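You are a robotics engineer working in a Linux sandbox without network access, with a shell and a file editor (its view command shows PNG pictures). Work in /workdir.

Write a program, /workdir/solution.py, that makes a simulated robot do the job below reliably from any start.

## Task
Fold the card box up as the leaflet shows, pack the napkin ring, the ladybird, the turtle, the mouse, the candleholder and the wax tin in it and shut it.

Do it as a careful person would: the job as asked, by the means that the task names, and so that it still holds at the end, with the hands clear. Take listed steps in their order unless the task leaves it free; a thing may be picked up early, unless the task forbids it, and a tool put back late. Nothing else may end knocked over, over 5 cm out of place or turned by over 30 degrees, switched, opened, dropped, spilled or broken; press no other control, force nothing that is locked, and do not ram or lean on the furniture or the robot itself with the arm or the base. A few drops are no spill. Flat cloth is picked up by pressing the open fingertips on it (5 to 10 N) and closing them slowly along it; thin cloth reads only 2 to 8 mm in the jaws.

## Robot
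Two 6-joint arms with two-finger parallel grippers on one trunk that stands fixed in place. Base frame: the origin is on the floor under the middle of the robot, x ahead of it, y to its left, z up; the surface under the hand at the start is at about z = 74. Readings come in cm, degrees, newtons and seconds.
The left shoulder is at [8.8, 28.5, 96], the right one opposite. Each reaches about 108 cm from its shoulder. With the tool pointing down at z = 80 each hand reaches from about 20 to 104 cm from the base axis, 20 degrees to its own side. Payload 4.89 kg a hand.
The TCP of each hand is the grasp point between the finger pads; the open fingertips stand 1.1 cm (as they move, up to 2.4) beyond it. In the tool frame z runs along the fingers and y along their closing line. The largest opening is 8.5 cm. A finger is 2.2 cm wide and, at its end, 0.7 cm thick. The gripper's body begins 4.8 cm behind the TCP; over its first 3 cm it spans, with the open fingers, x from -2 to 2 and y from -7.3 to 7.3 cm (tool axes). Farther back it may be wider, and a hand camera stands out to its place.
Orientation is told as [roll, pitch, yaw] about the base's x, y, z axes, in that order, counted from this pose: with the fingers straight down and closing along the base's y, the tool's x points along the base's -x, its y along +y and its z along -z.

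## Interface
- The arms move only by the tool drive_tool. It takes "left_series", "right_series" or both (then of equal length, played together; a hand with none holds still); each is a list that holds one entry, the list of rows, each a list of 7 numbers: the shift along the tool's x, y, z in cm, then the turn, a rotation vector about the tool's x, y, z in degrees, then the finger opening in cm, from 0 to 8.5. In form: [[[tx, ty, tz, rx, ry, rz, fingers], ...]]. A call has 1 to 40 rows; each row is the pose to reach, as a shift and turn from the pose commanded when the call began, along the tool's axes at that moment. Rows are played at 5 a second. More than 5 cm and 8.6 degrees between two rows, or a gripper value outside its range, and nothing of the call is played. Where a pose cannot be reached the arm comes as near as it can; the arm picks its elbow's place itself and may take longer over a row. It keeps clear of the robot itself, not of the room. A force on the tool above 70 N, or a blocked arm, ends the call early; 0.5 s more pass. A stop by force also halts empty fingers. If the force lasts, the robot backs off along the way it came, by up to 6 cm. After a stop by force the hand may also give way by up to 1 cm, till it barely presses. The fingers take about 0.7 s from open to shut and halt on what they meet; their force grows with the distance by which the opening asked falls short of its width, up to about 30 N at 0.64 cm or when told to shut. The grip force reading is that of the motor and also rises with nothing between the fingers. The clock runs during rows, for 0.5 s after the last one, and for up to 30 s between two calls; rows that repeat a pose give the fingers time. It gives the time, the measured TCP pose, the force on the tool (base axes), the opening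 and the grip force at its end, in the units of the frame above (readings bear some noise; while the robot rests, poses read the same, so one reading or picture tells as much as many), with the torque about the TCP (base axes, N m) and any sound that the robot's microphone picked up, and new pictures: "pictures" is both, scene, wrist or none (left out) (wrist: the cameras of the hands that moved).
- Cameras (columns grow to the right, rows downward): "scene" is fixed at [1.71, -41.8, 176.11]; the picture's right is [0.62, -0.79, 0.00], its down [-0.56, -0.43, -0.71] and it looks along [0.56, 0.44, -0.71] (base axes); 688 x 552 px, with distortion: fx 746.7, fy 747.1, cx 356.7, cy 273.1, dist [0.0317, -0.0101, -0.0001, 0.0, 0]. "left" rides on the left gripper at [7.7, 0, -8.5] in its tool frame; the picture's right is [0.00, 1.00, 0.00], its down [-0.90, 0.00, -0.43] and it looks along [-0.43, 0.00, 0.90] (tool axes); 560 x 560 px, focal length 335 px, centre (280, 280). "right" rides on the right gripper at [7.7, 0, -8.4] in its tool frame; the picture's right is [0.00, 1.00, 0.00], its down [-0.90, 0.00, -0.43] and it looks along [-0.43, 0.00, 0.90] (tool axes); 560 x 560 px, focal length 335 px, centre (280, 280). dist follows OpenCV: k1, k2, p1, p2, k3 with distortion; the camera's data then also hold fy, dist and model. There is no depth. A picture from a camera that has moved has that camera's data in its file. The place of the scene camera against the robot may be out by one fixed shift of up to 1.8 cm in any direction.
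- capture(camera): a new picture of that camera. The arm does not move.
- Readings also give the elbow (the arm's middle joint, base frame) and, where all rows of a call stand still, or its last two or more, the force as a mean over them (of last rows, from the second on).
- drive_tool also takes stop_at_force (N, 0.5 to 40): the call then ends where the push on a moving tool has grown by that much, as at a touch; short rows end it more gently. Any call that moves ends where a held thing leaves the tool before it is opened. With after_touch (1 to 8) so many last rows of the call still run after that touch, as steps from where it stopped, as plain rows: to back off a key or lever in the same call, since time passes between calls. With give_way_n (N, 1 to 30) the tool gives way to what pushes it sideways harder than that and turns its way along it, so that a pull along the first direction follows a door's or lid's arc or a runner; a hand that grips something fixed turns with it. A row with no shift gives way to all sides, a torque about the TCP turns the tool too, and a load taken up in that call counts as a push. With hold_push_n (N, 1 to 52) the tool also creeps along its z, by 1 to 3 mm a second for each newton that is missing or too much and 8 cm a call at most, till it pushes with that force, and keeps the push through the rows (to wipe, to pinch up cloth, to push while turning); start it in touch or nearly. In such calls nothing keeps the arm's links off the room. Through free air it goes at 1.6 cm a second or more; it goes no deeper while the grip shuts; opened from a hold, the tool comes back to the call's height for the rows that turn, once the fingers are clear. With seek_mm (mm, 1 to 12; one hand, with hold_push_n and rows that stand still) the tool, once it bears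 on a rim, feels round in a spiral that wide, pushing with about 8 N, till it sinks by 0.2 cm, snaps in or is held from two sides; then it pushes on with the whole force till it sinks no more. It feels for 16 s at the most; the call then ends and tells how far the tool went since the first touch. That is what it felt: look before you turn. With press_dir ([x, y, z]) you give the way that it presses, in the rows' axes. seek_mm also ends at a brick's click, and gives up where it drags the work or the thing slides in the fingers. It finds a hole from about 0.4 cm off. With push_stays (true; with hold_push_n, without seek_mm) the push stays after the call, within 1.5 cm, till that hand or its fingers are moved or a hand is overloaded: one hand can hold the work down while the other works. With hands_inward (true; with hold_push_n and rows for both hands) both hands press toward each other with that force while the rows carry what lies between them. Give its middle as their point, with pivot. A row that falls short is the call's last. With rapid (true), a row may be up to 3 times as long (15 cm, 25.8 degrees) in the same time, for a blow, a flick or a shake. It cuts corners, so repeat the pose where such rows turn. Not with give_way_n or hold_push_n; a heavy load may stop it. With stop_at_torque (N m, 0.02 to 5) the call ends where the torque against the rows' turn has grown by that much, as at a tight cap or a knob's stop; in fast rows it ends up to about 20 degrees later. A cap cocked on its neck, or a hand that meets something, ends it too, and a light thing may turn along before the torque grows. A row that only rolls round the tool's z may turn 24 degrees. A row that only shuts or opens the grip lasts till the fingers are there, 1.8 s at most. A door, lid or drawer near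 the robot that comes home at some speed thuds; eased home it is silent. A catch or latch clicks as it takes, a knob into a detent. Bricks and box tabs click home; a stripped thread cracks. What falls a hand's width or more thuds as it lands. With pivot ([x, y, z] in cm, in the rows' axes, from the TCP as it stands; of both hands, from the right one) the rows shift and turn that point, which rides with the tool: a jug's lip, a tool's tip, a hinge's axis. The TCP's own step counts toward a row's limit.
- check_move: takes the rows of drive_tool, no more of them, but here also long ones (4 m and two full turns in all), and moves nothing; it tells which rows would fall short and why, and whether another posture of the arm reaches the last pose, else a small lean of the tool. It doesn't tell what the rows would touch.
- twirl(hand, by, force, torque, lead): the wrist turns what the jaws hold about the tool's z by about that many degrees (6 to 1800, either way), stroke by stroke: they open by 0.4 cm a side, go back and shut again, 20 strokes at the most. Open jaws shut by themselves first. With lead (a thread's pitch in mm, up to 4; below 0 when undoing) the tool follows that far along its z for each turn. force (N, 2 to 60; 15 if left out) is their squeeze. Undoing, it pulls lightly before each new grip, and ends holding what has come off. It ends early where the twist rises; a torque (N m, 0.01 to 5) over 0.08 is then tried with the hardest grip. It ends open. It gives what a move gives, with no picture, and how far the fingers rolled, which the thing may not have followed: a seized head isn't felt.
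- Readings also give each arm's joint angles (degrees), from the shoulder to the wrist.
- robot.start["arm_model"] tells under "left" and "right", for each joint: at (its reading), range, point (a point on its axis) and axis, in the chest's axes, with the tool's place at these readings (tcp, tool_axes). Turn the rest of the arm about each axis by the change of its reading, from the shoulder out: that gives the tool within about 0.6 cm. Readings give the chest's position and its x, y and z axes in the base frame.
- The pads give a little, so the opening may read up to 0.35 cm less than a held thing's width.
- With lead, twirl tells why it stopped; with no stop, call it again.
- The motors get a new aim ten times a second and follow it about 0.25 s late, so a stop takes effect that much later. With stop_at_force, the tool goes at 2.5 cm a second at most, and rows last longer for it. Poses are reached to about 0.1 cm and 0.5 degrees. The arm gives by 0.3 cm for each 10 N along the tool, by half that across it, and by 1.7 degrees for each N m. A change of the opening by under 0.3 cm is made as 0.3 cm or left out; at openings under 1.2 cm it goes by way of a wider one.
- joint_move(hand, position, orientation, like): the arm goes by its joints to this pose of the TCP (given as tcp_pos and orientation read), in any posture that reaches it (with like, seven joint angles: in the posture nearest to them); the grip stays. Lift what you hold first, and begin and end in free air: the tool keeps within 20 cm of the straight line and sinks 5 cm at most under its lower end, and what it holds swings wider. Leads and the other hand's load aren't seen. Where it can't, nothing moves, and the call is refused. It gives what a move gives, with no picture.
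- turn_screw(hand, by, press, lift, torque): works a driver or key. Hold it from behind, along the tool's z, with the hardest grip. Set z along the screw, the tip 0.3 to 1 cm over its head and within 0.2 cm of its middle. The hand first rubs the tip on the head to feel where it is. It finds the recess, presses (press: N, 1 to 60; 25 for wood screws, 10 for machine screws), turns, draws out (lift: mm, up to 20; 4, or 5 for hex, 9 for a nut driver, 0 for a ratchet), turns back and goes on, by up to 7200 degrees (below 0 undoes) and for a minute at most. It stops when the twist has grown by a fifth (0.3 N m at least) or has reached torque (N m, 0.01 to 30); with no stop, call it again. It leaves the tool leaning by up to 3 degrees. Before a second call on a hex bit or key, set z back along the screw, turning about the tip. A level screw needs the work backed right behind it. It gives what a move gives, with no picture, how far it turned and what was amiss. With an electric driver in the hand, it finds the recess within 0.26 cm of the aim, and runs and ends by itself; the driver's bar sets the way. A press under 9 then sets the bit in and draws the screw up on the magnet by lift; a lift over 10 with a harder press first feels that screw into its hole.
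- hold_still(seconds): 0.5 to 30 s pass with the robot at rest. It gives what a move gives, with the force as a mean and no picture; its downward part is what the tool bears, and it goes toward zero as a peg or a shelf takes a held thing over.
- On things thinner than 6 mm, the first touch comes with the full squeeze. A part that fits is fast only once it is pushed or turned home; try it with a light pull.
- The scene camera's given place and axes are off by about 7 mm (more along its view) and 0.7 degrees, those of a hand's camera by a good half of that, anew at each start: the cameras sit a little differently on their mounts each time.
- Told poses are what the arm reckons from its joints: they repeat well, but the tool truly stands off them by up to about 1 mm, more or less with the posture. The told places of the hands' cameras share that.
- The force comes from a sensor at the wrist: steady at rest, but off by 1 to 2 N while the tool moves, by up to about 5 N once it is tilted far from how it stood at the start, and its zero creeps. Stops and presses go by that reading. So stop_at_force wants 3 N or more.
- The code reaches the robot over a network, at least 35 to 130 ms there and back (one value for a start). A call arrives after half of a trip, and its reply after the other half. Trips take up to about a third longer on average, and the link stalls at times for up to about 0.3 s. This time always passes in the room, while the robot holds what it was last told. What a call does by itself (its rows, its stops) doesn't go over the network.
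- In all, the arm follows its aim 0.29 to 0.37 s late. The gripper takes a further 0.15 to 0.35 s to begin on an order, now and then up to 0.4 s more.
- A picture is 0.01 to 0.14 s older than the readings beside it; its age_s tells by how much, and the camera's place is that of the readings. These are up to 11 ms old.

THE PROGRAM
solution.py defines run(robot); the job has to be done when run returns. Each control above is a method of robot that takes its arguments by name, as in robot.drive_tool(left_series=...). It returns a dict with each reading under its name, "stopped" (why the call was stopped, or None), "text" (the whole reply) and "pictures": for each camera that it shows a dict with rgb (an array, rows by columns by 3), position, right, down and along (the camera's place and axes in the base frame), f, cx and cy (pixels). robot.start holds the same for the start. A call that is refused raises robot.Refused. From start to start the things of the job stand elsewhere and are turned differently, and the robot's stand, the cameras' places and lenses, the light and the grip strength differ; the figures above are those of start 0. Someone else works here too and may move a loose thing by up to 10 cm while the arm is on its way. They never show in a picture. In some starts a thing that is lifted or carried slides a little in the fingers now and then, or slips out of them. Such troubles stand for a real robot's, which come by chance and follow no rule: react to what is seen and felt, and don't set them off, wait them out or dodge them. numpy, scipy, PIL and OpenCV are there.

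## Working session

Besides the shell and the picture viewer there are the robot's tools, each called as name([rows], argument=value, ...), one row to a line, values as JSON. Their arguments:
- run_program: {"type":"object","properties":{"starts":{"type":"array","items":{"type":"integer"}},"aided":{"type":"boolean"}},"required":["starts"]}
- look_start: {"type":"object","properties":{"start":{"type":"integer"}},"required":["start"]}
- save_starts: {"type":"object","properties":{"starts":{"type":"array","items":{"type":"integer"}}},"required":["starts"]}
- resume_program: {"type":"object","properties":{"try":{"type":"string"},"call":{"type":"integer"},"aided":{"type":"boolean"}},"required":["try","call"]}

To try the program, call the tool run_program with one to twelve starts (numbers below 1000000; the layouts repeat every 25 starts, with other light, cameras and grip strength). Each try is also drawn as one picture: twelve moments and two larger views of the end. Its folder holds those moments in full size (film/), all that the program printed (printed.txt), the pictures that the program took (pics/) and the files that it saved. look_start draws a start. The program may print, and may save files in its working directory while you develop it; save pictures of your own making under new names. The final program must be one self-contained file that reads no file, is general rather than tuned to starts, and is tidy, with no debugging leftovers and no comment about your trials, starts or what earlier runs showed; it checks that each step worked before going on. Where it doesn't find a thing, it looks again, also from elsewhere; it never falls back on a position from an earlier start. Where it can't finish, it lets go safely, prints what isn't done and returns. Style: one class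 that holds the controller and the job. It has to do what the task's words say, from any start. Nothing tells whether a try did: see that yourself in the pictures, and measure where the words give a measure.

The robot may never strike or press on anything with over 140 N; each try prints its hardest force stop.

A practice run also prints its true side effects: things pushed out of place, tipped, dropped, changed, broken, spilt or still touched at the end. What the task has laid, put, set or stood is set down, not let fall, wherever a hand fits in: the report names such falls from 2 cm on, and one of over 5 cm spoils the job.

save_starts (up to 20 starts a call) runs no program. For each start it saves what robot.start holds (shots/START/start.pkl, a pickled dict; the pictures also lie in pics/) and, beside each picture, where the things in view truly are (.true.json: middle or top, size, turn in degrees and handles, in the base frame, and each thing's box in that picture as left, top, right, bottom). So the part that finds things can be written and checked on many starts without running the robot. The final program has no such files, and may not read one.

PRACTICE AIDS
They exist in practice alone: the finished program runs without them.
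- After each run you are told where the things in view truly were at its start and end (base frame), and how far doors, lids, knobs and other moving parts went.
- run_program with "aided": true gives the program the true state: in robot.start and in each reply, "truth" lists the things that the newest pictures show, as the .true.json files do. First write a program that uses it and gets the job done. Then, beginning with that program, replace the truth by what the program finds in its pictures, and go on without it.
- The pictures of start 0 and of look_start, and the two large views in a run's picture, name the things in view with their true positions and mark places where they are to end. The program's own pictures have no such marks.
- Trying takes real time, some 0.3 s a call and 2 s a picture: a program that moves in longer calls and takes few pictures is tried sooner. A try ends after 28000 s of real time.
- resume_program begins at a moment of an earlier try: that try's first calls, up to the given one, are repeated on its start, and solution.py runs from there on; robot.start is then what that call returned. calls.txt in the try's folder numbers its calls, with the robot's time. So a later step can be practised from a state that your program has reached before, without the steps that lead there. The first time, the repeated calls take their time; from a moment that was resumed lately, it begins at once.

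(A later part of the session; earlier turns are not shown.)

```bash
cd /workdir && cat src/a_head.py src/b_motion.py
```

```text
"""Folds a flat mailer box, packs six small things in it and shuts the lid.

Units are cm, degrees, newtons and seconds. The box frame has its origin on the table under the
middle of the box floor, v toward the lid, u across it (away from the robot) and z up. A hand's
pose is seven numbers: TCP x, y, z, yaw, the lean of its body toward x and y, and the opening.
A step that does not go as planned raises RuntimeError and is tried again after a fresh look.
"""
import re
from contextlib import suppress
from functools import partial

import cv2
import numpy as np
from scipy import ndimage
from scipy.optimize import least_squares
from scipy.spatial.transform import Rotation

HANDS = ("left", "right")
UP = np.array([0.0, 0.0, 1.0])
TOOL_DOWN = np.diag([-1.0, 1.0, -1.0])
TRIES = 5
OPEN = 8.5
REACH = 80.6  # longest span from shoulder to wrist that is used
CARD = 0.3
WALL = 5.15  # height of the rolled front wall

# Panel: parent, a point of its hinge, the way from the hinge to its free edge, its flat outline.
PANELS = {
    "floor": (None, None, None, [(-9.15, -8.65), (9.15, -8.65), (9.15, 8.65), (-9.15, 8.65)]),
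    "front": ("floor", (0, -8.65), (0, -1), [(-9.2, -8.65), (9.2, -8.65), (9.2, -13.47), (-9.2, -13.47)]),
    "rim": ("front", (0, -13.47), (0, -1), [(-8.95, -13.47), (8.95, -13.47), (8.95, -14.16), (-8.95, -14.16)]),
    "inner": ("rim", (0, -14.16), (0, -1), [
        (-8.95, -14.16), (-8.6, -18.9), (-6.6, -18.9), (-6.6, -19.2), (-3.2, -19.2), (-3.2, -18.9),
        (3.2, -18.9), (3.2, -19.2), (6.6, -19.2), (6.6, -18.9), (8.6, -18.9), (8.95, -14.16)]),
    "back": ("floor", (0, 8.65), (0, 1), [(-9.2, 8.65), (9.2, 8.65), (9.2, 13.47), (-9.2, 13.47)]),
    "lid": ("back", (0, 13.47), (0, 1), [(-8.7, 13.47), (8.7, 13.47), (8.7, 29.76), (-8.7, 29.76)]),
    "flap": ("lid", (0, 29.76), (0, 1), [(-8.28, 29.76), (8.28, 29.76), (7.1, 33.75), (-7.1, 33.75)]),
}
SIDES = {"near": -1, "far": 1}
for side, sign in SIDES.items():
    for part, parent, hinge, way, corners in (
        ("side", "floor", (9.15, 0), (1, 0), [(9.15, -8.32), (13.98, -8.32), (13.98, 8.32), (9.15, 8.32)]),
        ("front ear", side + " side", (0, -8.32), (0, -1),
         [(9.5, -8.32), (9.5, -14.42), (12.8, -14.42), (13.8, -12.4), (13.8, -8.32)]),
        ("back ear", side + " side", (0, 8.32), (0, 1),
         [(9.5, 8.32), (9.5, 13.85), (12.8, 13.85), (13.8, 11.8), (13.8, 8.32)]),
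        ("wing", "lid", (8.7, 0), (1, 0), [(8.7, 14.0), (9.4, 14.1), (10.2, 14.6), (11.1, 15.5), (11.9, 16.8),
                                           (12.75, 18.3), (12.75, 27.5), (8.7, 29.13)]),
    ):
        PANELS[f"{side} {part}"] = (parent, (hinge[0] * sign, hinge[1]), (way[0] * sign, way[1]),
                                    [(u * sign, v) for u, v in corners])

# Things in packing order. Seen from above each is a shape of one colour with the half axes "body",
# between the heights "levels". "size" is its whole length and its gripped width. "slot" is its
# place in the box: u, v and the yaw of its long axis.
THINGS = {
    "napkin ring": dict(colour="polished", shape="ring", body=(2.15, 2.15), levels=[2.0], size=(4.3, 4.1),
                        slot=(5.6, -2.7, 0)),
    "ladybird": dict(colour="red", shape="oval", body=(2.3, 1.5), levels=[0.9], size=(5.8, 3.0),
                     slot=(-4.6, 4.3, 90)),
    "turtle": dict(colour="lime", shape="oval", body=(2.5, 1.6), levels=[0.9], size=(5.9, 3.3),
                   slot=(0.9, 3.6, 90)),
    "mouse": dict(colour="silver", shape="oval", body=(2.25, 1.45), levels=[1.0], size=(5.9, 3.1),
                  slot=(-0.4, -3.4, 90)),
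    "candleholder": dict(colour="brass", shape="hexagon", body=(2.1, 2.1), levels=[0.1, 1.9], size=(4.2, 3.6),
                         slot=(5.5, 3.4, 0)),
    "wax tin": dict(colour="blue", shape="disc", body=(2.2, 2.2), levels=[0.1, 1.9], size=(4.4, 4.4),
                    slot=(-5.4, -2.7, 0)),
}

# What each stage of the work needs, in the box frame. Rectangles (half width, first v, last v) give
# the box's "body" and what must be "clear" of other things. "rests" must lie over the table. The
# flap edge "brink" must not lie just at the table's edge. "keys" are the hands' farthest poses
# (hand, u, v, z, yaw, lean, toward).
STAGES = {
    "tray": dict(body=[(14.2, -14.6, 29.5), (9.1, -19.4, 34)],
                 clear=[(14.6, -15, 34.5), (9.6, -20, 0), (18, -1, 6), (3, -23.5, 0)],
                 rests=[(-8.2, -9), (0, -22), (16.5, 2.5), (0, 27)], brink=(-14, 2.5),
                 keys=[("left", 15.9, 2.5, 0, -90, 0, 0), ("right", 0, -5, 5, 0, 0, 0),
                       ("right", 13, -11, 1, 0, 18, -150)]),
    "lid": dict(body=[(9.6, -9.1, 14), (13, 14, 34)],
                clear=[(12.3, -12, 12), (17, 12, 38)],
                rests=[(-8.2, -9), (-7, 29), (15.5, 23.5), (0, 35.5)], brink=(-12.75, 23.5),
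                keys=[("left", 14.7, 23.5, 0, -90, 0, 0), ("right", 2, 19, 0.6, 0, 35, -90),
                      ("right", 5.5, 3.4, 0.8, 0, 4, -145)]),
}


def spin(vector):
    """The rotation matrix of a rotation vector in degrees."""
    return cv2.Rodrigues(np.radians(np.asarray(vector, float)))[0]


def unit(degrees):
    return np.array([np.cos(np.radians(degrees)), np.sin(np.radians(degrees))])


def bearing(vector):
    return float(np.degrees(np.arctan2(vector[1], vector[0])))


def wrap(degrees, period=360):
    return (degrees + period / 2) % period - period / 2


def to_world(place, points):
    """Plane points given in the frame of place (x, y, yaw), in the base frame."""
    c, s = unit(place[2])
    return np.asarray(points, float) @ np.array([[c, s], [-s, c]]) + place[:2]


def to_local(place, points):
    c, s = unit(place[2])
    return (np.asarray(points, float) - place[:2]) @ np.array([[c, -s], [s, c]])


def gap(points, half_x, half_y):
    """Signed distances of points from a rectangle round the origin."""
    beyond = np.abs(points) - [half_x, half_y]
    return np.linalg.norm(np.maximum(beyond, 0), axis=-1) + np.minimum(beyond.max(-1), 0)


def sample(image, pixels):
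    pixels = pixels.astype(np.float32)
    return cv2.remap(image.astype(np.float32), pixels[..., 0], pixels[..., 1], cv2.INTER_LINEAR)


def filled(mask):
    """A mask with each of its patches grown to its convex hull."""
    result = np.zeros(mask.shape, np.uint8)
    for contour in cv2.findContours(mask.astype(np.uint8), cv2.RETR_EXTERNAL, cv2.CHAIN_APPROX_SIMPLE)[0]:
        cv2.fillConvexPoly(result, cv2.convexHull(contour), 1)
    return result > 0


def attitude(pose):
    """The tool's axes at a pose."""
    return spin([-pose[5], pose[4], 0]) @ spin(UP * pose[3]) @ TOOL_DOWN


def finger_reach(jaw):
    """How far the fingertips stand beyond the TCP at an opening."""
    return np.interp(jaw, [0, 2, 4, 6, 7.5, OPEN], [2.42, 2.38, 2.2, 1.86, 1.46, 1.1])


def fingertip(pose):
    return pose[:3] + attitude(pose)[:, 2] * finger_reach(pose[6])


def posed(tip, yaw=0, lean=(0, 0), jaw=0, across=0):
    """The pose that has at tip the point of the fingertips `across` along their closing line."""
    pose = np.r_[0.0, 0.0, 0.0, yaw, lean, jaw]
    pose[:3] = tip - attitude(pose) @ [0, across, finger_reach(jaw)]
    return pose


def shifted(pose, by):
    return pose + np.r_[by, 0, 0, 0, 0]


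def opened(pose, jaw):
    return np.r_[pose[:6], jaw]


class BoxPacker:
    """The controller of both arms and the job."""

    def __init__(self, robot):
        self.robot = robot
        self.reply = robot.start
        self.arms = robot.start["arm_model"]
        self.aim = {hand: self.measured(hand, 0) for hand in HANDS}
        self.zero = {hand: np.zeros(3) for hand in HANDS}
        self.mount = {hand: np.zeros(6) for hand in HANDS}
        self.cast = dict.fromkeys(HANDS, (-0.29, -0.22))  # the table's green as each camera shows it
        self.sounds = ""
        self.carried = None  # the hand that holds a thing, the thing, and the pose at which it took it
        self.table = 74.0
        self.outline = None  # the table top's least and greatest x and y
        self.clutter = self.tall = np.zeros((0, 2))
        self.box = np.zeros(3)  # x, y, yaw
        self.fold = dict.fromkeys(PANELS, 0.0)
        self.stage = None
        self.things = {}  # name: x, y, yaw
        self.sizes = {name: thing["size"] for name, thing in THINGS.items()}
        self.dropped = {}  # name: where it slipped out; it may lie any way up
        self.packed = []

    # ------------------------------------------------------------------ arms

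    def measured(self, hand, near_yaw):
        axes = Rotation.from_euler("xyz", self.reply[hand + "_orientation"], degrees=True).as_matrix() @ TOOL_DOWN
        back = -axes[:, 2]
        lean = unit(bearing(back)) * np.degrees(np.arctan2(np.hypot(*back[:2]), back[2]))
        yaw = bearing(-spin([lean[1], -lean[0], 0]) @ axes[:, 0])
        width = np.clip(self.reply[hand + "_width"], 0, OPEN)
        return np.r_[self.reply[hand + "_tcp_pos"], near_yaw + wrap(yaw - near_yaw), lean, width]

    def tare(self, hand):
        self.zero[hand] = np.array(self.reply[hand + "_force"], float)

    def force(self, hand):
        return np.array(self.reply[hand + "_force"], float) - self.zero[hand]

    def give(self, hand, force):
        """How far the arm, as it stands, yields to a force on the tool."""
        arm, angles = self.arms[hand], self.reply[hand + "_joint angles"]
        axes, origin, lines = np.eye(3), np.zeros(3), []
        for joint in (0, 1, 3, 4, 5, 6):
            axis, point = np.array(arm["axis"][joint]), np.array(arm["point"][joint])
            lines.append((axes @ axis, axes @ point + origin))
            turn = spin(axis * (angles[joint] - arm["at"][joint]))
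            origin, axes = origin + axes @ (point - turn @ point), axes @ turn
        tcp = axes @ arm["tcp"] + origin
        levers = np.array([np.cross(axis, tcp - point) for axis, point in lines]).T / 100
        along = attitude(self.aim[hand])[:, 2]
        joints = (levers * [0.036, 0.033, 0.025, 0.16, 0.15, 0.15]) @ levers.T
        return (joints + 0.0158 * np.eye(3) + 0.013 * np.outer(along, along)) @ force

    def shoulder(self, hand):
        return np.add(self.arms[hand]["point"][0], self.reply["chest position"])

    def posture(self, hand, pose):
        """The span from shoulder to wrist and the wrist's roll that a pose takes."""
        axes = attitude(pose)
        wrist = pose[:3] - 24.21 * axes[:, 2] - self.shoulder(hand)
        offset = 13.4 if hand == "right" else -13.4
        heading = bearing(wrist) - np.degrees(np.arcsin(offset / np.hypot(*wrist[:2])))
        normal = np.r_[unit(heading + 90), 0]
        link = np.cross(axes[:, 2], normal)
        link /= np.linalg.norm(link)
        roll = bearing([-link @ axes[:, 0], link @ axes[:, 1]])
        plain = pose[3] - heading
        return np.linalg.norm(wrist - 10 * link - offset * normal), plain + wrap(abs(roll) * np.sign(plain) - plain)

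    def reaches(self, hand, pose, spare=0.0):
        span, roll = self.posture(hand, pose)
        return span <= REACH - spare and abs(roll) <= 171

    def leaned(self, hand, pose, spare=0.0):
        """The pose, leaned about the fingertips toward the shoulder as far as the reach asks for."""
        tip = fingertip(pose)
        home = unit(bearing(self.shoulder(hand) - tip))
        for extra in range(50):
            trial = posed(tip, pose[3], pose[4:6] + home * extra, pose[6])
            if self.posture(hand, trial)[0] <= REACH - spare:
                break
        return trial

    def drive(self, hands, rows, **options):
        """One call of drive_tool. Gives the reason if it was stopped."""
        series = {}
        for i, hand in enumerate(hands):
            axes = attitude(self.aim[hand])
            series[hand + "_series"] = [[[
                *(axes.T @ (pose[:3] - self.aim[hand][:3])).tolist(),
                *Rotation.from_matrix(axes.T @ attitude(pose)).as_rotvec(degrees=True).tolist(),
                float(np.clip(pose[6], 0, OPEN))] for pose in rows[:, i]]]
        self.reply = self.robot.drive_tool(**series, pictures="none", **options)
        self.sounds += "".join(line for line in self.reply["text"].splitlines() if line.startswith("heard"))
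        stopped = self.reply["stopped"]
        for hand in HANDS:
            if hand in hands:
                self.aim[hand] = rows[-1, hands.index(hand)].copy()
            reached = self.measured(hand, self.aim[hand][3])
            slack = 0.9 + 0.05 * np.linalg.norm(self.reply[hand + "_force"])
            short = hand in hands and np.linalg.norm(reached[:3] - self.aim[hand][:3]) > slack
            if short or self.reply["stopped"]:  # a stop resets what both hands are told
                self.aim[hand][:6] = reached[:6]
                stopped = stopped or f"the {hand} hand fell short"
        return stopped

    def play(self, paths, step=4.0, swing=7.5, guard=None):
        """Moves hands together through lists of poses. With guard, tells whether a touch ended it."""
        hands = list(paths)
        still = {hand: pose.copy() for hand, pose in self.aim.items() if hand not in hands}
        marks = np.array([[self.aim[hand], *paths[hand]] for hand in hands]).swapaxes(0, 1)
        rows = []
        for start, end in zip(marks, marks[1:]):
            change = end - start
            length = np.linalg.norm(change[:, :3], axis=1).max() / step
            angle = (np.abs(change[:, 3]) + np.linalg.norm(change[:, 4:6], axis=1)).max() / swing
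            rows.extend(np.linspace(start, end, int(max(length, angle, 0.5) + 0.999) + 1)[1:])
        rows = np.array(rows)
        while len(rows):
            stopped = self.drive(hands, rows[:40], **({"stop_at_force": guard} if guard else {}))
            if not stopped:
                rows = rows[40:]
            elif "left the tool" in stopped and not self.carried:
                # Open fingers that come off the card can be taken for losing a held thing.
                rows = rows[min(int((re.findall(r"row (\d+)", stopped) or [40])[0]), len(rows)) - 1:]
                rest = {hand: [pose] * len(rows) for hand, pose in still.items()}
                return self.play({**rest, **dict(zip(hands, rows.swapaxes(0, 1)))}, step, swing, guard)
            elif guard and "left the tool" not in stopped and "fell short" not in stopped:
                return True
            else:
                raise RuntimeError(stopped)
        return False

    def go(self, hand, *poses, **options):
        return self.play({hand: poses}, **options)

    def grip(self, hand, jaw):
        self.go(hand, *[opened(self.aim[hand], jaw)] * 4)
        return self.reply[hand + "_width"]

    def wait(self, seconds):
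        self.reply = self.robot.hold_still(seconds=seconds)

    def raised(self, hand, pose, height):
        """The pose with the fingertips at least this high over the table."""
        return self.leaned(hand, shifted(pose, UP * max(0, self.table + height - fingertip(pose)[2])))

    def ascent(self, hand, height):
        """Poses that first take a hand's push off, so that nothing is dragged, and then raise it."""
        slack = np.r_[self.reply[hand + "_tcp_pos"], self.aim[hand][3:]]
        return [slack, self.raised(hand, slack, height)]

    def travel(self, hand, goal, height=9.0):
        """Goes up, across at a safe height and down to the goal."""
        ascent, last = self.ascent(hand, height), self.raised(hand, goal, height)
        between = [self.leaned(hand, pose) for pose in np.linspace(ascent[-1], last, 4)[1:-1]]
        self.go(hand, *ascent, *between, last, goal)

    def park(self, hand):
        spot = np.r_[self.shoulder(hand)[:2] + (54, 14 if hand == "left" else 6), self.table + 24]
        self.travel(hand, posed(spot, jaw=OPEN), 16)

    def at(self, u, v, z, yaw=0, lean=0, toward=0, jaw=0, across=0, box=None):
        """A pose given in the box frame; the hand's body leans toward that bearing."""
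        box = self.box if box is None else box
        tip = np.r_[to_world(box, (u, v)), self.table + z]
        return posed(tip, yaw + box[2], lean * unit(toward + box[2]), jaw, across)

    def along(self, u, v, z):
        """A direction or force given in the box frame."""
        return spin(UP * self.box[2]) @ [u, v, z]

    def approach(self, hand, contact, height=9.0):
        """Brings the fingers' lowest corner to just over the height of contact. Gives the touching pose."""
        axes = attitude(contact)
        contact = shifted(contact, UP * (1.1 * abs(axes[2, 0]) + (0.65 + contact[6] / 2) * abs(axes[2, 1])))
        self.travel(hand, self.raised(hand, contact, fingertip(contact)[2] - self.table + 6), height)
        if self.go(hand, shifted(contact, UP * 0.6), guard=6):
            raise RuntimeError("something is under the fingers")
        self.tare(hand)
        return contact

    def press(self, hand, contact, push, against=(0, 0)):
        """Presses the box down, braced against the sideways push that the other hand will give."""
        self.go(hand, contact, shifted(contact, -self.give(hand, self.along(*against, push))), step=0.4)
        if self.force(hand)[2] < 0.55 * push:
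            raise RuntimeError("the holding hand does not bear on the box")

    def hold(self, hand, contact, push=33, against=(0, 0), height=9.0):
        self.press(hand, self.approach(hand, contact, height), push, against)
```

```bash
cd /workdir && cat src/c_vision.py
```

```text
    # ------------------------------------------------------------------ pictures

    def snap(self, hand):
        """Takes a picture with a hand's camera (fingers open) and sorts its pixels by colour."""
        return self.sorted_view(hand, self.robot.capture(camera=hand)["pictures"][hand])

    def sorted_view(self, hand, picture):
        rgb = cv2.GaussianBlur(picture["rgb"].astype(np.float32), (0, 0), 0.7) + 2
        logs = np.log(cv2.GaussianBlur(rgb, (0, 0), 1.2))
        hue = logs[..., ::2] - logs[..., 1:2]
        seen = np.zeros(hue.shape[:2], bool)
        seen[2:322, 2:-2] = seen[2:470, 185:375] = True  # what the fingers leave free
        lit = seen & (logs.max(2) > np.log(25))
        greens = hue[lit & (abs(hue[..., 0] + 0.29) < 0.21) & (abs(hue[..., 1] + 0.22) < 0.25)]
        if len(greens) > 8000:
            for radius in (0.3, 0.1, 0.05):
                self.cast[hand] = np.median(greens[np.linalg.norm(greens - self.cast[hand], axis=1) < radius], axis=0)
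        cast = self.cast[hand]
        red, blue = np.moveaxis(hue - cast, 2, 0)
        colours = dict(
            table=np.hypot(red, blue) < 0.13,
            card=np.hypot(red - 0.49, (blue + 0.15) * 0.9) < 0.17,
            silver=(abs(red - 0.24) < 0.15) & (abs(blue - 0.16) < 0.12),
            brass=filled(((blue < -0.36) & (red > 0.14) | (rgb[..., :2].min(2) > 240)) & lit),
            lime=(blue < -0.25) & (red < 0.12),
            blue=filled((blue > 0.27) & (red < 0.22) & lit),
            red=(red > 0.75) & (blue > -0.25))
        colours["brass"] &= ~colours["lime"]
        colours["polished"] = colours["silver"] & (rgb[..., 2] > 1.1 * cv2.blur(rgb[..., 2], (15, 15)))
        return dict({name: mask & lit for name, mask in colours.items()}, hand=hand, seen=seen,
                    warmth=rgb[..., 0] - np.exp(cast[0] - cast[1] + 0.34) * rgb[..., 2],
                    position=np.array(picture["position"], float), focal=picture["f"],
                    axes=np.array([picture["right"], picture["down"], picture["along"]], float).T,
                    centre=np.array([picture["cx"], picture["cy"]]) - 0.5)

    def view_from(self, hand, pose, height=16):
        self.travel(hand, self.leaned(hand, opened(pose, OPEN)), height)
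        self.go(hand, self.aim[hand])
        return self.snap(hand)

    def project(self, view, points, mounts=None):
        mount = (mounts or self.mount)[view["hand"]]
        local = (points - view["position"] - view["axes"] @ mount[:3]) @ view["axes"] @ spin(mount[3:])
        return view["centre"] + view["focal"] * local[..., :2] / np.maximum(local[..., 2:], 1)

    def grid(self, z, step, low=(40, -70), high=(125, 85)):
        x, y = np.meshgrid(np.arange(low[0], high[0], step), np.arange(low[1], high[1], step), indexing="ij")
        return np.dstack([x, y, np.full(x.shape, self.table + z)])

    def overhead(self, views, colour, grid):
        """Where any of the views shows a colour, drawn on a level grid."""
        return np.max([sample(view[colour], self.project(view, grid)) for view in views], axis=0)

    # ------------------------------------------------------------------ seeing the box

    def frames(self, box, fold, table=None):
        """For each panel the rotation and shift that take its flat outline to the base frame."""
        frames = {}
        for name, (parent, hinge, way, _) in PANELS.items():
            if parent is None:
                frames[name] = spin(UP * box[2]), np.r_[box[:2], (table or self.table) + CARD / 2]
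            else:
                axes, origin = frames[parent]
                turn, point = spin(np.array([way[1], -way[0], 0]) * fold[name]), np.r_[hinge, 0.0]
                frames[name] = axes @ turn, origin + axes @ (point - turn @ point)
        return frames

    @staticmethod
    def faces(frames):
        return [np.array([(u, v, z) for u, v in PANELS[name][3]]) @ axes.T + origin
                for name, (axes, origin) in frames.items() for z in (-CARD / 2, CARD / 2)]

    def silhouette(self, view, frames):
        mask = np.zeros(view["seen"].shape, np.uint8)
        for face in self.faces(frames):
            cv2.fillPoly(mask, [np.round(self.project(view, face) * 16).astype(np.int32)], 1, shift=4)
        return mask

    def match_edges(self, view, frames, span):
        """Pairs points of the model's silhouette with card edges up to span pixels away.

        Gives the pairs of each panel and the number of points that the picture contradicts.
        """
        mask = self.silhouette(view, frames)
        ground = view["table"] | view["silver"]
        steps = np.arange(-span - 3, span + 3.1, 0.5)
        pairs, clashes = [], 0
        for name, (axes, origin) in frames.items():
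            corners = np.array([(u, v, 0.0) for u, v in PANELS[name][3]])
            edges = [(a, b - a, np.linalg.norm(b - a)) for a, b in zip(corners, np.roll(corners, -1, 0))]
            marks = [(a + way * t / length, way / length) for a, way, length in edges if length > 1
                     for t in np.linspace(0.45, length - 0.45, int(length / 0.7))]
            points, ways = map(np.array, zip(*marks))
            world = points @ axes.T + origin
            pixels = self.project(view, world)
            tangents = self.project(view, world + 0.1 * ways @ axes.T) - pixels
            normals = tangents[:, ::-1] * [1, -1] / (np.linalg.norm(tangents, axis=1, keepdims=True) + 1e-9)

            def profile(image, offsets):
                return sample(image, pixels[:, None] + normals[:, None] * np.array(offsets)[:, None])

            normals *= np.where(np.diff(profile(mask, [-5, 5])) > 0, -1, 1)
            outward = ((self.project(view, world + 0.1 * axes[:, 2]) - pixels) * normals).sum(1)
            points[:, 2] = np.sign(outward) * CARD / 2
            pixels = self.project(view, points @ axes.T + origin)
            usable = ((profile(mask, [1.8, 5, 8]).max(1) < 0.5) & (profile(mask, [-2, -5]).min(1) > 0.5)
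                      & (profile(view["seen"], [-6, 6]).min(1) > 0.99))
            warmth, card, bare = (profile(image, steps) for image in (view["warmth"], view["card"], ground))
            crossing = (warmth[:, 6:-7] > 0) & (warmth[:, 7:-6] <= 0) & (card[:, :-13] > 0.5) & (bare[:, 13:] > 0.5)
            hit = usable & crossing.any(1)
            index = np.where(crossing, abs(steps[6:-7]), np.inf).argmin(1)[:, None] + 6
            before, after = np.take_along_axis(warmth, index, 1), np.take_along_axis(warmth, index + 1, 1)
            offsets = steps[index] + 0.5 * before / np.maximum(before - after, 1e-6)
            pairs.append((name, points[hit], (pixels + normals * offsets)[hit], normals[hit]))
            wrong = (profile(view["table"], [-5, -3]).min(1) > 0.5) | (profile(view["card"], [3, 5]).min(1) > 0.5)
            clashes += int((usable & ~hit & wrong).sum())
        return pairs, clashes

    def fit_box(self, views, spans=(8, 4, 3), unsure=(), table_spread=None):
        """Fits the box's place and its folds to the views; with table_spread also cameras and table."""
        names = [name for name in PANELS if abs(self.fold[name]) > 5 or name in unsure]
        prior = np.r_[self.box, [self.fold[name] for name in names]]
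        spread = np.r_[50, 50, 200, [12 if name in unsure else 2 for name in names]]
        if table_spread:
            prior, spread = np.r_[prior, np.zeros(12), self.table], np.r_[spread, np.full(12, 0.3), table_spread]

        def unpack(x):
            fold = {**self.fold, **dict(zip(names, x[3:]))}
            mounts = dict(zip(HANDS, x[-13:-1].reshape(2, 6))) if table_spread else self.mount
            return fold, mounts, self.frames(x[:3], fold, x[-1] if table_spread else None)

        def misses(x):
            _, mounts, frames = unpack(x)
            result = []
            for view, (pairs, _) in zip(views, matches):
                world = np.vstack([points @ frames[name][0].T + frames[name][1] for name, points, _, _ in pairs])
                pixels, normals = (np.vstack([pair[i] for pair in pairs]) for i in (2, 3))
                result.append(((self.project(view, world, mounts) - pixels) * normals).sum(1))
            return np.concatenate(result)

        x = prior
        for span in spans:
            _, self.mount, frames = unpack(x)
            matches = [self.match_edges(view, frames, span) for view in views]
            x = least_squares(lambda x: np.r_[misses(x), 2 * (x - prior) / spread], x, loss="soft_l1").x
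        errors = np.abs(misses(x))
        good = int((errors < 2.2).sum())
        bad = len(errors) - good + sum(clashes for _, clashes in matches)
        if good < 30 or bad > 0.25 * good:
            raise RuntimeError("the box does not look as expected")
        self.box, (self.fold, self.mount, _) = x[:3], unpack(x)
        if table_spread:
            self.table = x[-1]

    def guess_folds(self, views, names, options):
        """Sets folds to the angles, of the options given, that explain the views; the first are expected."""
        def mismatch(angles):
            frames = self.frames(self.box, {**self.fold, **dict(zip(names, angles))})
            return sum(np.where(self.silhouette(view, frames), view["table"] | view["silver"], view["card"]).sum()
                       for view in views) - 150 * (angles is options[0])
        self.fold.update(zip(names, map(float, min(options, key=mismatch))))

    def search_box(self, views):
        """Finds the box anywhere on the table."""
        step, half = 0.5, 72
        grid = self.grid(CARD, step)
        evidence = np.pad(self.overhead(views, "card", grid) - self.overhead(views, "table", grid), half)
        best = -np.inf
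        for yaw in range(-180, 180, 3):
            shape = np.zeros((2 * half + 1,) * 2, np.float32)
            for face in self.faces(self.frames((0, 0, yaw), self.fold)):
                cv2.fillPoly(shape, [np.round(face[:, 1::-1] / step + half).astype(np.int32)], 1)
            scores = cv2.matchTemplate(evidence, 2 * shape - cv2.dilate(shape, np.ones((7, 7))), cv2.TM_CCORR)
            if scores.max() > best:
                best = scores.max()
                self.box = np.r_[grid[np.unravel_index(scores.argmax(), scores.shape)][:2], yaw]

    def inspect(self, hand, u, v, yaw, expect=None, height=23):
        """Looks at the box from above and refits it. expect: the panels just folded and their angles."""
        view = self.view_from(hand, self.at(u, v, height, yaw, jaw=OPEN), 9)
        for name, angle in (expect or {}).items():
            others = range(-40 if name.endswith("ear") else 0, 111, 10)
            self.guess_folds([view], [name], [[option] for option in (angle, *others)])
        self.fit_box([view], unsure=expect or ())
        return view

    # ------------------------------------------------------------------ seeing the table and the things

    def find(self, name, view, near=None, within=3.0, floor=0.0):
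        """The best match of a thing in a view, anywhere or near a point: its score and (x, y, yaw)."""
        thing = THINGS[name]
        (length, width), shape = thing["body"], thing["shape"]
        step = 0.25 if near is None else 0.1
        bounds = () if near is None else (near[:2] - within - 3.6, near[:2] + within + 3.6)
        grids = [self.grid(floor + level, step, *bounds) for level in thing["levels"]]
        own = np.min([self.overhead([view], thing["colour"], grid) for grid in grids], axis=0)
        crowded = 1 - np.max([self.overhead([view], "table", grid) + self.overhead([view], "card", grid)
                              for grid in grids], axis=0)
        if shape == "ring" and near is not None:  # from close by its rim is thin
            own = cv2.dilate(own, np.ones((3, 3)))
        half = int(3.6 / step)
        offsets = np.moveaxis(np.mgrid[-half:half + 1, -half:half + 1], 0, 2) * step
        centres = grids[0][half:-half, half:-half, :2]
        taken = np.zeros(centres.shape[:2])
        for other, place in self.things.items():
            if other != name:
                taken += np.linalg.norm(centres - place[:2], axis=2) < 2.0

        def mean(image, weights):
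            return cv2.matchTemplate(image, (weights / weights.sum()).astype(np.float32), cv2.TM_CCORR)

        best = -np.inf, None
        for yaw in np.arange(0, {"oval": 180, "hexagon": 60}.get(shape, 1), 15 if near is None else 3):
            x, y = np.moveaxis(to_local((0, 0, yaw), offsets), 2, 0)
            radius = np.hypot(x * width / length, y)
            if shape == "hexagon":
                radius *= np.cos(np.radians(wrap(np.degrees(np.arctan2(y, x)) - 90, 60))) / np.cos(np.pi / 6)
            body = np.clip((width - radius) / step + 0.5, 0, 1)
            scores = -taken - 0.5 * mean(own, abs(radius - width - 0.5) < 0.5)
            scores -= 0.7 * mean(crowded, abs(radius - width - 0.75) < 0.25)
            if shape == "ring":
                body *= np.clip((radius - width + 0.45) / step + 0.5, 0, 1)
                scores -= mean(own, radius < 0.6 * width)
            scores += mean(own, body)
            if scores.max() > best[0]:
                best = scores.max(), np.r_[centres[np.unravel_index(scores.argmax(), scores.shape)], yaw]
        return best

    def find_things(self, views):
        """Finds the things that are not packed; one that is not seen is forgotten."""
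        self.things = {name: self.things[name] for name in self.packed}
        for name in sorted(THINGS.keys() - self.things.keys(), key=lambda name: (name == "mouse", name)):
            found = [self.find(name, view) for view in views]
            middle = np.median([place[:2] for place in self.things.values()] or [self.box[:2]], axis=0)
            score, place = max(found, key=lambda match: match[0] - 0.004 * np.linalg.norm(match[1][:2] - middle))
            if score > 0.55:
                self.things[name] = place
                if self.fold["inner"] > 80 and self.floor_under(place):
                    self.packed.append(name)

    def map_table(self, views):
        """Notes the table top's outline and whatever else stands on it."""
        step = 0.5
        grid = self.grid(0, step)
        frames = self.frames(self.box, self.fold)
        for view in views:
            view["beside"] = view["seen"] & (cv2.dilate(self.silhouette(view, frames), np.ones((13, 13))) == 0)
        bare = self.overhead(views, "table", grid) > 0.5
        top = grid[ndimage.binary_dilation(ndimage.binary_erosion(bare, np.ones((7, 7))), np.ones((9, 9)))][:, :2]
        self.outline = np.array([top.min(0), top.max(0)])
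        covered = (self.overhead(views, "beside", grid) > 0.99) & ~bare & (self.inside_table(grid[..., :2]) > 2)
        for place in self.things.values():
            covered &= np.linalg.norm(grid[..., :2] - place[:2], axis=2) > 3.6
        covered = ndimage.binary_opening(covered, np.ones((3, 3)))
        labels, _ = ndimage.label(covered)
        large = covered & (np.bincount(labels.ravel())[labels] * step ** 2 > 250)
        self.clutter = grid[::2, ::2, :2][covered[::2, ::2]]
        self.tall = grid[::2, ::2, :2][large[::2, ::2]]

    def inside_table(self, points):
        """How far points lie inside the table's edges."""
        return -gap(points - self.outline.mean(0), *np.ptp(self.outline, axis=0) / 2)

    def high_views(self, aside=0.0):
        """Pictures of the whole table from both hands."""
        for hand in HANDS:
            self.go(hand, *self.ascent(hand, 16))
        views = []
        for x, lean in ((80, -12), (66, 0)):
            goals = {hand: posed(np.r_[x, y + aside, self.table + 37], lean=(lean, 0), jaw=OPEN)
                     for hand, y in zip(HANDS, (24, -18))}
            self.play({hand: [self.leaned(hand, goal)] * 2 for hand, goal in goals.items()})
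            views += [self.snap(hand) for hand in HANDS]
        return views

    def survey(self):
        """Finds the box, the things and the free table anew."""
        views = self.high_views()
        try:
            self.fit_box(views)
        except RuntimeError:
            self.search_box(views)
            self.fit_box(views, (14, 8, 4, 3))
        self.find_things(views)
        for aside in (-12, 10):
            if len(self.things) < len(THINGS):
                views += self.high_views(aside)
                self.find_things(views)
        self.map_table(views)

    def calibrate(self):
        """Fits the cameras' mounts to the flat blank and feels for the table's height."""
        views = self.high_views()
        self.search_box(views)
        self.fit_box(views, (14, 8, 4, 3), table_spread=2.0)
        x, y = min(self.box[0], 76), self.box[1]
        for hand, other, stops in (("right", "left", ((-16, 0), (-12, 80))), ("left", "right", ((8, -75), (4, 70)))):
            self.park(other)
            for aside, yaw in stops:
                views.append(self.view_from(hand, posed(np.r_[x - 2, y + aside, self.table + 24], yaw, jaw=OPEN)))
        self.fit_box(views, table_spread=2.0)
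        over = self.leaned("left", posed(np.r_[self.box[:2], self.table + 2]))
        self.travel("left", over)
        if not self.go("left", shifted(over, -3.5 * UP), step=0.15, guard=4):
            raise RuntimeError("the table is not felt")
        self.table = fingertip(self.measured("left", 0))[2] - CARD
        views.append(self.view_from("left", posed(np.r_[x, y + 4, self.table + 26], jaw=OPEN)))
        self.fit_box(views, table_spread=0.01)
```

```bash
cd /workdir && cat src/f_pack.py src/g_job.py src/dev.py
```

```text
    # ------------------------------------------------------------------ handling the things

    def floor_under(self, place):
        """The height over the table of what a thing stands on."""
        return CARD if gap(to_local(self.box, place[:2]), 9.2, 8.7) < 0 else 0.0

    def obstacles(self, name):
        """Plane points of the low things other than this one, and of the box's standing panels."""
        walls = self.box_points()
        low = np.vstack([self.clutter, self.thing_points(self.things.keys() - {name})])
        return low, walls[walls[:, 2] > self.table + 3, :2]

    @staticmethod
    def finger_room(place, jaw, low, walls):
        """The room left round the fingers when they stand at place (x, y, yaw) with this opening."""
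        return min(gap(to_local(place, low), 1.1, jaw / 2 + 1.2).min(initial=9),
                   gap(to_local(place, walls), 1.5, jaw / 2 + 2.2).min(initial=9))

    def clear_of_tall(self, pose):
        """Whether the hand's body and camera keep off the table and off the leaflets, which lean away."""
        parts = np.array([(0, 7.3, -5), (0, -7.3, -5), (9.5, 2.5, -8.4), (9.5, -2.5, -8.4), (-5.5, 0, -10)])
        parts = pose[:3] + parts @ attitude(pose).T - UP * self.table
        feet = parts[:, :2] - np.outer(parts[:, 2], [0.45, 0])
        return parts[:, 2].min() > 5.5 and np.linalg.norm(self.tall[:, None] - feet, axis=2).min(initial=9) > 1.5

    def plan_grasp(self, name, square):
        """The best hand and pose to take a thing, and its width in the jaws; None if there is none.

        A square grasp, as packing needs, is across the thing's width with the right hand upright.
        """
        thing, place = THINGS[name], self.things[name]
        period = {"oval": 180, "hexagon": 60}.get(thing["shape"], 15)
        low, walls = self.obstacles(name)
        options = []
        for hand in ["right"] if square else HANDS:
            for yaw in place[2] + np.arange(-360, 361, 15):
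                skew = wrap(yaw - place[2], period)
                span = np.hypot(*(unit(skew)[::-1] * thing["size"]))
                room = self.finger_room(np.r_[place[:2], yaw], span + 0.7, low, walls)
                if room < 0 or (square and abs(skew) > 1):
                    continue
                way = unit(yaw) * np.sign(unit(yaw) @ (self.shoulder(hand)[:2] - place[:2]))
                jaw = min(span + 0.7 + 2 * np.clip(room - 0.3, 0, 0.8), OPEN)
                for lean in [0] if square else range(0, 46, 3):
                    sine = np.sin(np.radians(lean))
                    tip = np.r_[place[:2] - way * sine, self.table + self.floor_under(place) + 0.45 + 0.8 * sine]
                    pose = opened(posed(tip, yaw, way * lean, span), jaw)
                    if self.reaches(hand, pose, 0.4) and self.clear_of_tall(pose):
                        cost = abs(skew) / 15 + lean / 10 + 4 * max(0, 1.2 - room) + (hand == "left")
                        options.append((cost + abs(yaw - self.aim[hand][3]) / 200, hand, pose, span))
                        break
        return min(options, key=lambda option: option[0])[1:] if options else None

    def pick(self, name, square):
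        """Looks at a thing from just over it and takes it. Gives the hand, or None if it can't be taken so."""
        period = {"oval": 180, "hexagon": 60}.get(THINGS[name]["shape"], 1)
        settled = False
        for _ in range(5):
            grasp = self.plan_grasp(name, square)
            if grasp is None:
                return None
            if settled:
                break
            hand, pose, _ = grasp
            other = HANDS[hand == "left"]
            if np.linalg.norm(self.aim[other][:2] - pose[:2]) < 40:
                self.park(other)
            view = self.view_from(hand, shifted(pose, -11 * attitude(pose)[:, 2]), 11)
            before = self.things[name]
            score, place = self.find(name, view, before, 3.0, self.floor_under(before))
            if score < (0.35 if self.floor_under(before) else 0.5):
                raise RuntimeError(f"the {name} is not where it was")
            self.things[name] = place
            settled = np.linalg.norm(place[:2] - before[:2]) < 1 and abs(wrap(place[2] - before[2], period)) < 13
        hand, pose, span = grasp
        self.travel(hand, shifted(pose, -6 * attitude(pose)[:, 2]), 7)
        self.go(hand, self.aim[hand])
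        if self.go(hand, pose, step=0.5, guard=6):
            raise RuntimeError(f"the fingers met something on the way to the {name}")
        width = self.grip(hand, 0)
        if abs(width - span) > (1.0 if square else 2.2):
            raise RuntimeError(f"the {name} is not properly in the fingers")
        self.carried = hand, name, self.aim[hand].copy()
        return hand

    def carry(self, goal):
        """Carries the held thing low over the table, higher over what is in its way, and sets it down."""
        hand, name, taken = self.carried
        start = self.aim[hand]
        path = np.linspace(start, goal, int(np.linalg.norm(goal[:2] - start[:2]) + abs(goal[3] - start[3]) / 7) + 2)
        hurdles = np.vstack([self.box_points() - UP * self.table] + [
            np.c_[points, np.full(len(points), height)]
            for points, height in ((self.clutter, 4), (self.thing_points(self.things.keys() - {name}), 2.2))])
        tips = np.array([fingertip(pose)[:2] for pose in path])
        near = np.linalg.norm(tips[:, None] - hurdles[:, :2], axis=2) < 5.5
        heights = np.where(near, hurdles[:, 2], 0).max(1).clip(0.4) + 1.0
        path[:, 2] = taken[2] + (heights - 1.5 * np.linalg.norm(tips[:, None] - tips, axis=2)).max(1)
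        self.go(hand, *[self.leaned(hand, pose) for pose in path], step=1.5)
        if self.reply[hand + "_width"] < 1:
            raise RuntimeError(f"the {name} has slipped out")
        if (self.go(hand, shifted(goal, 1.2 * UP), step=0.5, guard=5)
                or (self.go(hand, shifted(goal, -0.6 * UP), step=0.12, guard=3.5)
                    and self.aim[hand][2] > goal[2] + 1.0)):
            raise RuntimeError(f"the {name} met something on its way down")
        self.release()

    def release(self):
        hand, self.carried = self.carried[0], None
        self.grip(hand, self.reply[hand + "_width"] + 0.75)
        self.go(hand, self.leaned(hand, shifted(self.aim[hand], -7 * attitude(self.aim[hand])[:, 2])), step=2)

    def moved_grasp(self, hand, name, place):
        """The pose that has the held thing at place (x, y, yaw)."""
        pose, was = self.aim[hand], self.things[name]
        turn = place[2] - was[2]
        rise = self.floor_under(place) - self.floor_under(was)
        return np.r_[to_world(place, to_local(was, pose[:2])), pose[2] + rise, pose[3] + turn,
                     to_world((0, 0, turn), pose[4:6]), pose[6]]

    def set_aside(self, name, zones):
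        """Moves a thing to a free spot outside the zones where the right hand can take it squarely."""
        spots = self.grid(0, 1.0, (self.outline[0, 0], -50), (95, 10))[..., :2].reshape(-1, 2)
        low, _ = self.obstacles(name)
        margin = np.min([np.linalg.norm(spots[:, None] - low, axis=2).min(1, initial=9) - 5.5,
                         self.inside_table(spots) - 4.5,
                         87 - np.linalg.norm(spots - self.shoulder("right")[:2], axis=1),
                         *[self.zone_gaps(*zone, spots) - 3.8 for zone in zones]], axis=0)
        spot = spots[np.argmax(np.minimum(margin, 0) - 0.02 * np.linalg.norm(spots - self.things[name][:2], axis=1))]
        hand = self.pick(name, square=False)
        if hand is None:
            raise RuntimeError(f"the {name} can't be taken")
        places = [np.r_[spot, self.things[name][2] + turn] for turn in sorted(range(-90, 91, 15), key=abs)]
        place = next((p for p in places if self.reaches(hand, self.moved_grasp(hand, name, p))), places[0])
        self.carry(self.leaned(hand, self.moved_grasp(hand, name, place)))
        self.things[name] = place

    def choose_slot(self, name):
        """The thing's own place in the box, or the nearest one that the packed things leave free."""
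        length, width = THINGS[name]["size"]
        u, v, yaw = THINGS[name]["slot"]
        others = to_local(self.box, self.thing_points([
            other for other, place in self.things.items() if other != name and self.floor_under(place)]))

        def cost(slot):
            half = np.array([length, width] if slot[2] == 0 else [width, length]) / 2
            fingers = np.array([1.5, width / 2 + 2.6] if slot[2] == 0 else [width / 2 + 2.6, 1.5])
            offset = np.abs(np.subtract(slot[:2], (0, 0.2)))
            local = to_local(slot, others)
            room = min(*([8.1, 7.3] - offset - half), *([9.0, 8.0] - offset - fingers),
                       gap(local, (length - width) / 2, 0).min(initial=9) - width / 2 - 0.2,
                       gap(local, 1.1, width / 2 + 1.3).min(initial=9))
            return 20 * max(0, 0.2 - room) + np.hypot(slot[0] - u, slot[1] - v) + (slot[2] != yaw)

        return min((np.array([u + du, v + dv, turn]) for du in np.arange(-12, 12, 0.3)
                    for dv in np.arange(-9, 9, 0.3) for turn in (0, 90) if max(abs(u + du), abs(v + dv)) < 6.5),
                   key=cost)

    def review_contents(self, names):
        """Looks into the box and notes which of these things lie in it."""
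        view = self.inspect("right", 4, 0, 0, height=19)
        for name in names:
            score, place = self.find(name, view, self.box, 8.0, CARD)
            self.packed = [other for other in self.packed if other != name]
            if score > 0.35:
                self.things[name] = place
                self.packed.append(name)

    def pack(self, name):
        self.park("left")
        if name not in self.things:
            self.review_contents([name])
            if name not in self.things:
                raise RuntimeError(f"the {name} is not seen")
        hand = self.pick(name, square=True)
        if hand is None and not self.floor_under(self.things[name]):
            self.set_aside(name, [(STAGES["lid"]["clear"], [self.box])])
            hand = self.pick(name, square=True)
        if hand:
            slot = self.choose_slot(name)
            yaw = self.box[2] + slot[2]
            turn = wrap(yaw - self.aim[hand][3], 180)
            places = [np.r_[to_world(self.box, slot[:2]), self.things[name][2] + turn + extra]
                      for extra in (0, -180, 180)]
            place = next(p for p in places if abs(self.posture(hand, self.moved_grasp(hand, name, p))[1]) < 165)
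            self.carry(self.leaned(hand, self.moved_grasp(hand, name, place)))
            self.things[name] = place
        self.review_contents([*self.packed, name])
        if name not in self.packed:
            raise RuntimeError(f"the {name} is not in the box")

    def pack_missing(self):
        """Makes sure that all things lie in the box, and packs again what does not."""
        self.review_contents(THINGS)
        for name in THINGS:
            if name not in self.packed:
                self.survey()
                self.pack(name)
    # ------------------------------------------------------------------ the job

    def let_go(self):
        """Puts back what is still held, eases off what is pressed and takes both hands up."""
        self.wait(1)
        if self.carried:
            hand, name, taken = self.carried
            if self.reply[hand + "_width"] > 1:
                with suppress(RuntimeError):
                    self.carry(taken)
            if self.carried:
                self.things[name][:2] = fingertip(self.aim[hand])[:2]
                self.dropped[name] = self.things[name].copy()
                self.release()
        for hand in sorted(HANDS, key=lambda hand: self.force(hand)[2]):
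            with suppress(RuntimeError):
                self.go(hand, *self.ascent(hand, 0))
                if self.reply[hand + "_width"] > 0.15:
                    self.grip(hand, self.reply[hand + "_width"] + 0.8)
            with suppress(RuntimeError):
                self.go(hand, *self.ascent(hand, 12), step=2)

    def steps(self):
        """The job, in order: what each step does, the stage it belongs to and how it is done."""
        steps = [("find the blank", None, self.calibrate)]
        steps += [(f"stand the {side} side up", "tray",
                   partial(self.fold_flap, side + " side", (9.15 * sign, 2.5), (-2 * sign, -2), 165, 90.0))
                  for side, sign in SIDES.items()]
        steps += [(f"fold the {end} ears in", "tray", partial(self.fold_ears, end)) for end in ("back", "front")]
        steps += [("roll the front wall over", "tray", self.fold_front)]
        steps += [(f"stand the {side} wing up", "lid",
                   partial(self.fold_flap, side + " wing", (8.7 * sign, 23.5), (-2 * sign, 19), 160, 92.0))
                  for side, sign in SIDES.items()]
        # The flap is creased only so far that its spring will hold the lid shut.
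        steps += [("stand the lid's flap up", "lid", partial(self.fold_flap, "flap", (0, 29.76), (0, 20), 103, 58.0))]
        steps += [("raise the back wall", "lid", self.raise_back)]
        steps += [(f"pack the {name}", "lid", partial(self.pack, name)) for name in THINGS]
        return steps + [("check the contents", "lid", self.pack_missing), ("shut the lid", "lid", self.shut_lid)]

    def insist(self, what, stage, action):
        """Does a step, looking again and retrying if it goes wrong. Tells whether it was done."""
        for attempt in range(TRIES):
            try:
                if attempt:
                    self.let_go()
                if stage and (attempt or stage != self.stage):
                    self.take_station(stage)
                action()
                return True
            except (RuntimeError, self.robot.Refused) as trouble:
                print(f"Trying to {what}: {trouble}.")
        return False

    def work(self):
        steps = self.steps()
        while steps and self.insist(*steps[0]):
            steps.pop(0)
        try:
            self.let_go()
            for hand in HANDS:
                self.park(hand)
        except (RuntimeError, self.robot.Refused) as trouble:
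            print(f"Taking the hands away: {trouble}.")
        print("Not done: " + "; ".join(step[0] for step in steps) + "." if steps else "The box is packed and shut.")


def run(robot):
    BoxPacker(robot).work()


# ---- development wrapper
import pickle, builtins, traceback, time as _t
np.set_printoptions(suppress=True, linewidth=220, precision=2)
_L = open('log.txt', 'w')
def print(*a):
    _L.write(' '.join(str(x) for x in a) + '\n'); _L.flush()
class Proxy:
    def __init__(s, r): s.r = r; s.n = 0; s.start = r.start; s.Refused = r.Refused; s.T = {}; s.truth = []; s.maxf = 0; s.note(r.start)
    def note(s, r):
        if r.get('truth'): s.truth = r['truth']
        for t in r.get('truth', []): s.T[t['name']] = t
    def __getattr__(s, k):
        def f(**kw):
            s.n += 1; r = getattr(s.r, k)(**kw); s.note(r)
            if k != 'capture':
                if r['stopped'] and 'stop_at_force' not in kw: print('   STOP', s.n, r['stopped'])
                x = [l for l in r['text'].split('\n') if l and 'joints allow' not in l and 'stops so far' not in l and not l.startswith(('time', 'left_', 'right_', 'chest', 'truth', 'stopped'))]
                if x and not (r['stopped'] and 'stop_at_force' in kw): print('   TEXT', s.n, ' | '.join(x)[:260])
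                F = max(np.linalg.norm(r[h + '_force']) for h in HANDS)
                if F > 48: print('   FORCE', s.n, r['left_force'], r['right_force'])
            return r
        return f
def short(n): return ''.join(w[0] for w in n.split()).upper() if ' ' in n else n
KEYS = ['cast', 'aim', 'zero', 'mount', 'carried', 'table', 'outline', 'clutter', 'tall', 'box', 'fold', 'stage', 'things', 'packed', 'arms', 'sizes', 'dropped']
class Dev(BoxPacker):
    shown = {}
    def tr(s):
        p = s.robot; b = p.T.get('card box')
        if not b: return ''
        a = ' '.join('%s=%.0f' % (short(t['name'][9:]), t['now']) for t in sorted(p.truth, key=lambda t: t['name']) if 'now' in t and abs(t['now'] - s.shown.get(t['name'], 0)) > 0.6)
        s.shown.update({t['name']: t['now'] for t in p.truth if 'now' in t and abs(t['now'] - s.shown.get(t['name'], 0)) > 0.6})
        return 'err %s | %s%s' % (np.r_[to_local(np.r_[b['centre'][:2], b['yaw']], s.box[:2]), s.box[2] - b['yaw']], a, ' TILT %s' % b['tilt'] if b['tilt'] else '')
    def head(s): return '#%d t%.0f' % (s.robot.n, s.reply['time'])
    def sorted_view(s, hand, pic):
        v = BoxPacker.sorted_view(s, hand, pic); v['rgb'] = pic['rgb']; return v
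    def fit_box(s, views, *a, **k):
        try: BoxPacker.fit_box(s, views, *a, **k)
        except RuntimeError:
            print('  ', s.head(), 'FIT FAILED', s.box, s.tr())
            pickle.dump(({k: getattr(s, k) for k in KEYS}, views), open('failfit%d.pkl' % s.robot.n, 'wb')); raise
        if VERBOSE or k.get('table_spread'): print('  ', s.head(), 'fit', s.box, ' '.join('%s=%.0f' % (short(n), s.fold[n]) for n in k.get('unsure', ())), 'z%.2f' % s.table if k.get('table_spread') else '', s.tr())
    def find(s, name, view, near=None, *a):
        sc, p = BoxPacker.find(s, name, view, near, *a); t = s.robot.T.get(name)
        if near is not None and (VERBOSE > 1 or sc < 0.6 or (VERBOSE and name not in s.packed)): print('  ', s.head(), 'find', name, '%.2f' % sc, p, ('err %s %.0f z%.1f tilt %s' % (p[:2] - t['centre'][:2], wrap(p[2] - t['yaw'], 180), t['centre'][2], t['tilt'])) if t else '')
        return sc, p
    def survey(s):
        BoxPacker.survey(s); print('  ', s.head(), 'survey', s.box, 'edge %.1f' % s.outline[:, 0].min(), *['%s(%.0f,%.0f)' % (n[0], *p[:2]) for n, p in s.things.items()])
        pickle.dump({k: getattr(s, k) for k in KEYS}, open('survey%d.pkl' % s.robot.n, 'wb'))
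    def drag(s, route):
        print('  ', s.head(), 'drag', route[0], route[len(route) // 2], route[-1], len(route)); BoxPacker.drag(s, route)
    def tow(s, route):
        print('  ', s.head(), 'tow (drag)', route[0], route[-1], len(route)); BoxPacker.tow(s, route)
    def pick(s, name, square):
        h = BoxPacker.pick(s, name, square)
        if h and (VERBOSE or not square): print('  ', s.head(), 'picked', name, h, 'sq' if square else 'any', s.aim[h], 'w', s.reply[h + '_width'])
        return h
    def release(s):
        h = s.carried[0]
        if VERBOSE: print('  ', s.head(), 'release', np.r_[to_local(s.box, fingertip(s.aim[h])[:2]), s.aim[h][2] - s.carried[2][2]], s.aim[h][3:6], 'w', s.reply[h + '_width'], 'F', s.reply[h + '_force'])
        BoxPacker.release(s)
    def drive(s, hands, rows, **o):
        r = BoxPacker.drive(s, hands, rows, **o)
        if (VERBOSE > 2 and (VERBOSE > 3 or min(fingertip(s.aim[h])[2] for h in hands) < s.table + 5.9)) or (r and 'short' in r): print('     ', s.head(), r or '', *['%s%s F%s g%.2f' % (h[0], np.r_[to_local(s.box, fingertip(s.measured(h, 0))[:2]), fingertip(s.measured(h, 0))[2] - s.table], np.round(spin(-UP * s.box[2]) @ s.force(h), 1), s.reply[h + '_width']) for h in hands], s.tr().split('|')[-1])
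        return r
    def insist(s, what, stage, action):
        if s.skip and what != s.skip: return True
        s.skip = None
        if STOP and what.startswith(STOP): s.skip = 'never'; return True
        print(s.head(), what); pickle.dump((what, {k: getattr(s, k) for k in KEYS}), open('state%d.pkl' % s.robot.n, 'wb'))
        return BoxPacker.insist(s, what, stage, action)
def run(robot):
    p = Proxy(robot); t0 = _t.time()
    if RESUME:
        what, st = pickle.load(open('/workdir/runs/%s/state%d.pkl' % RESUME, 'rb')); p.start = dict(robot.start, arm_model=st['arms']); p.n = RESUME[1]
        if 'left_tcp_pos' not in p.start or 'chest position' not in p.start: p.start = dict(robot.hold_still(seconds=0.5), arm_model=st['arms']); p.n += 1
    s = Dev(p); s.skip = None
    if RESUME: s.__dict__.update(st); s.skip = what
    try: s.work()
    except Exception: print(traceback.format_exc())
    print(s.head(), 'real %.0f' % (_t.time() - t0), s.tr())
```

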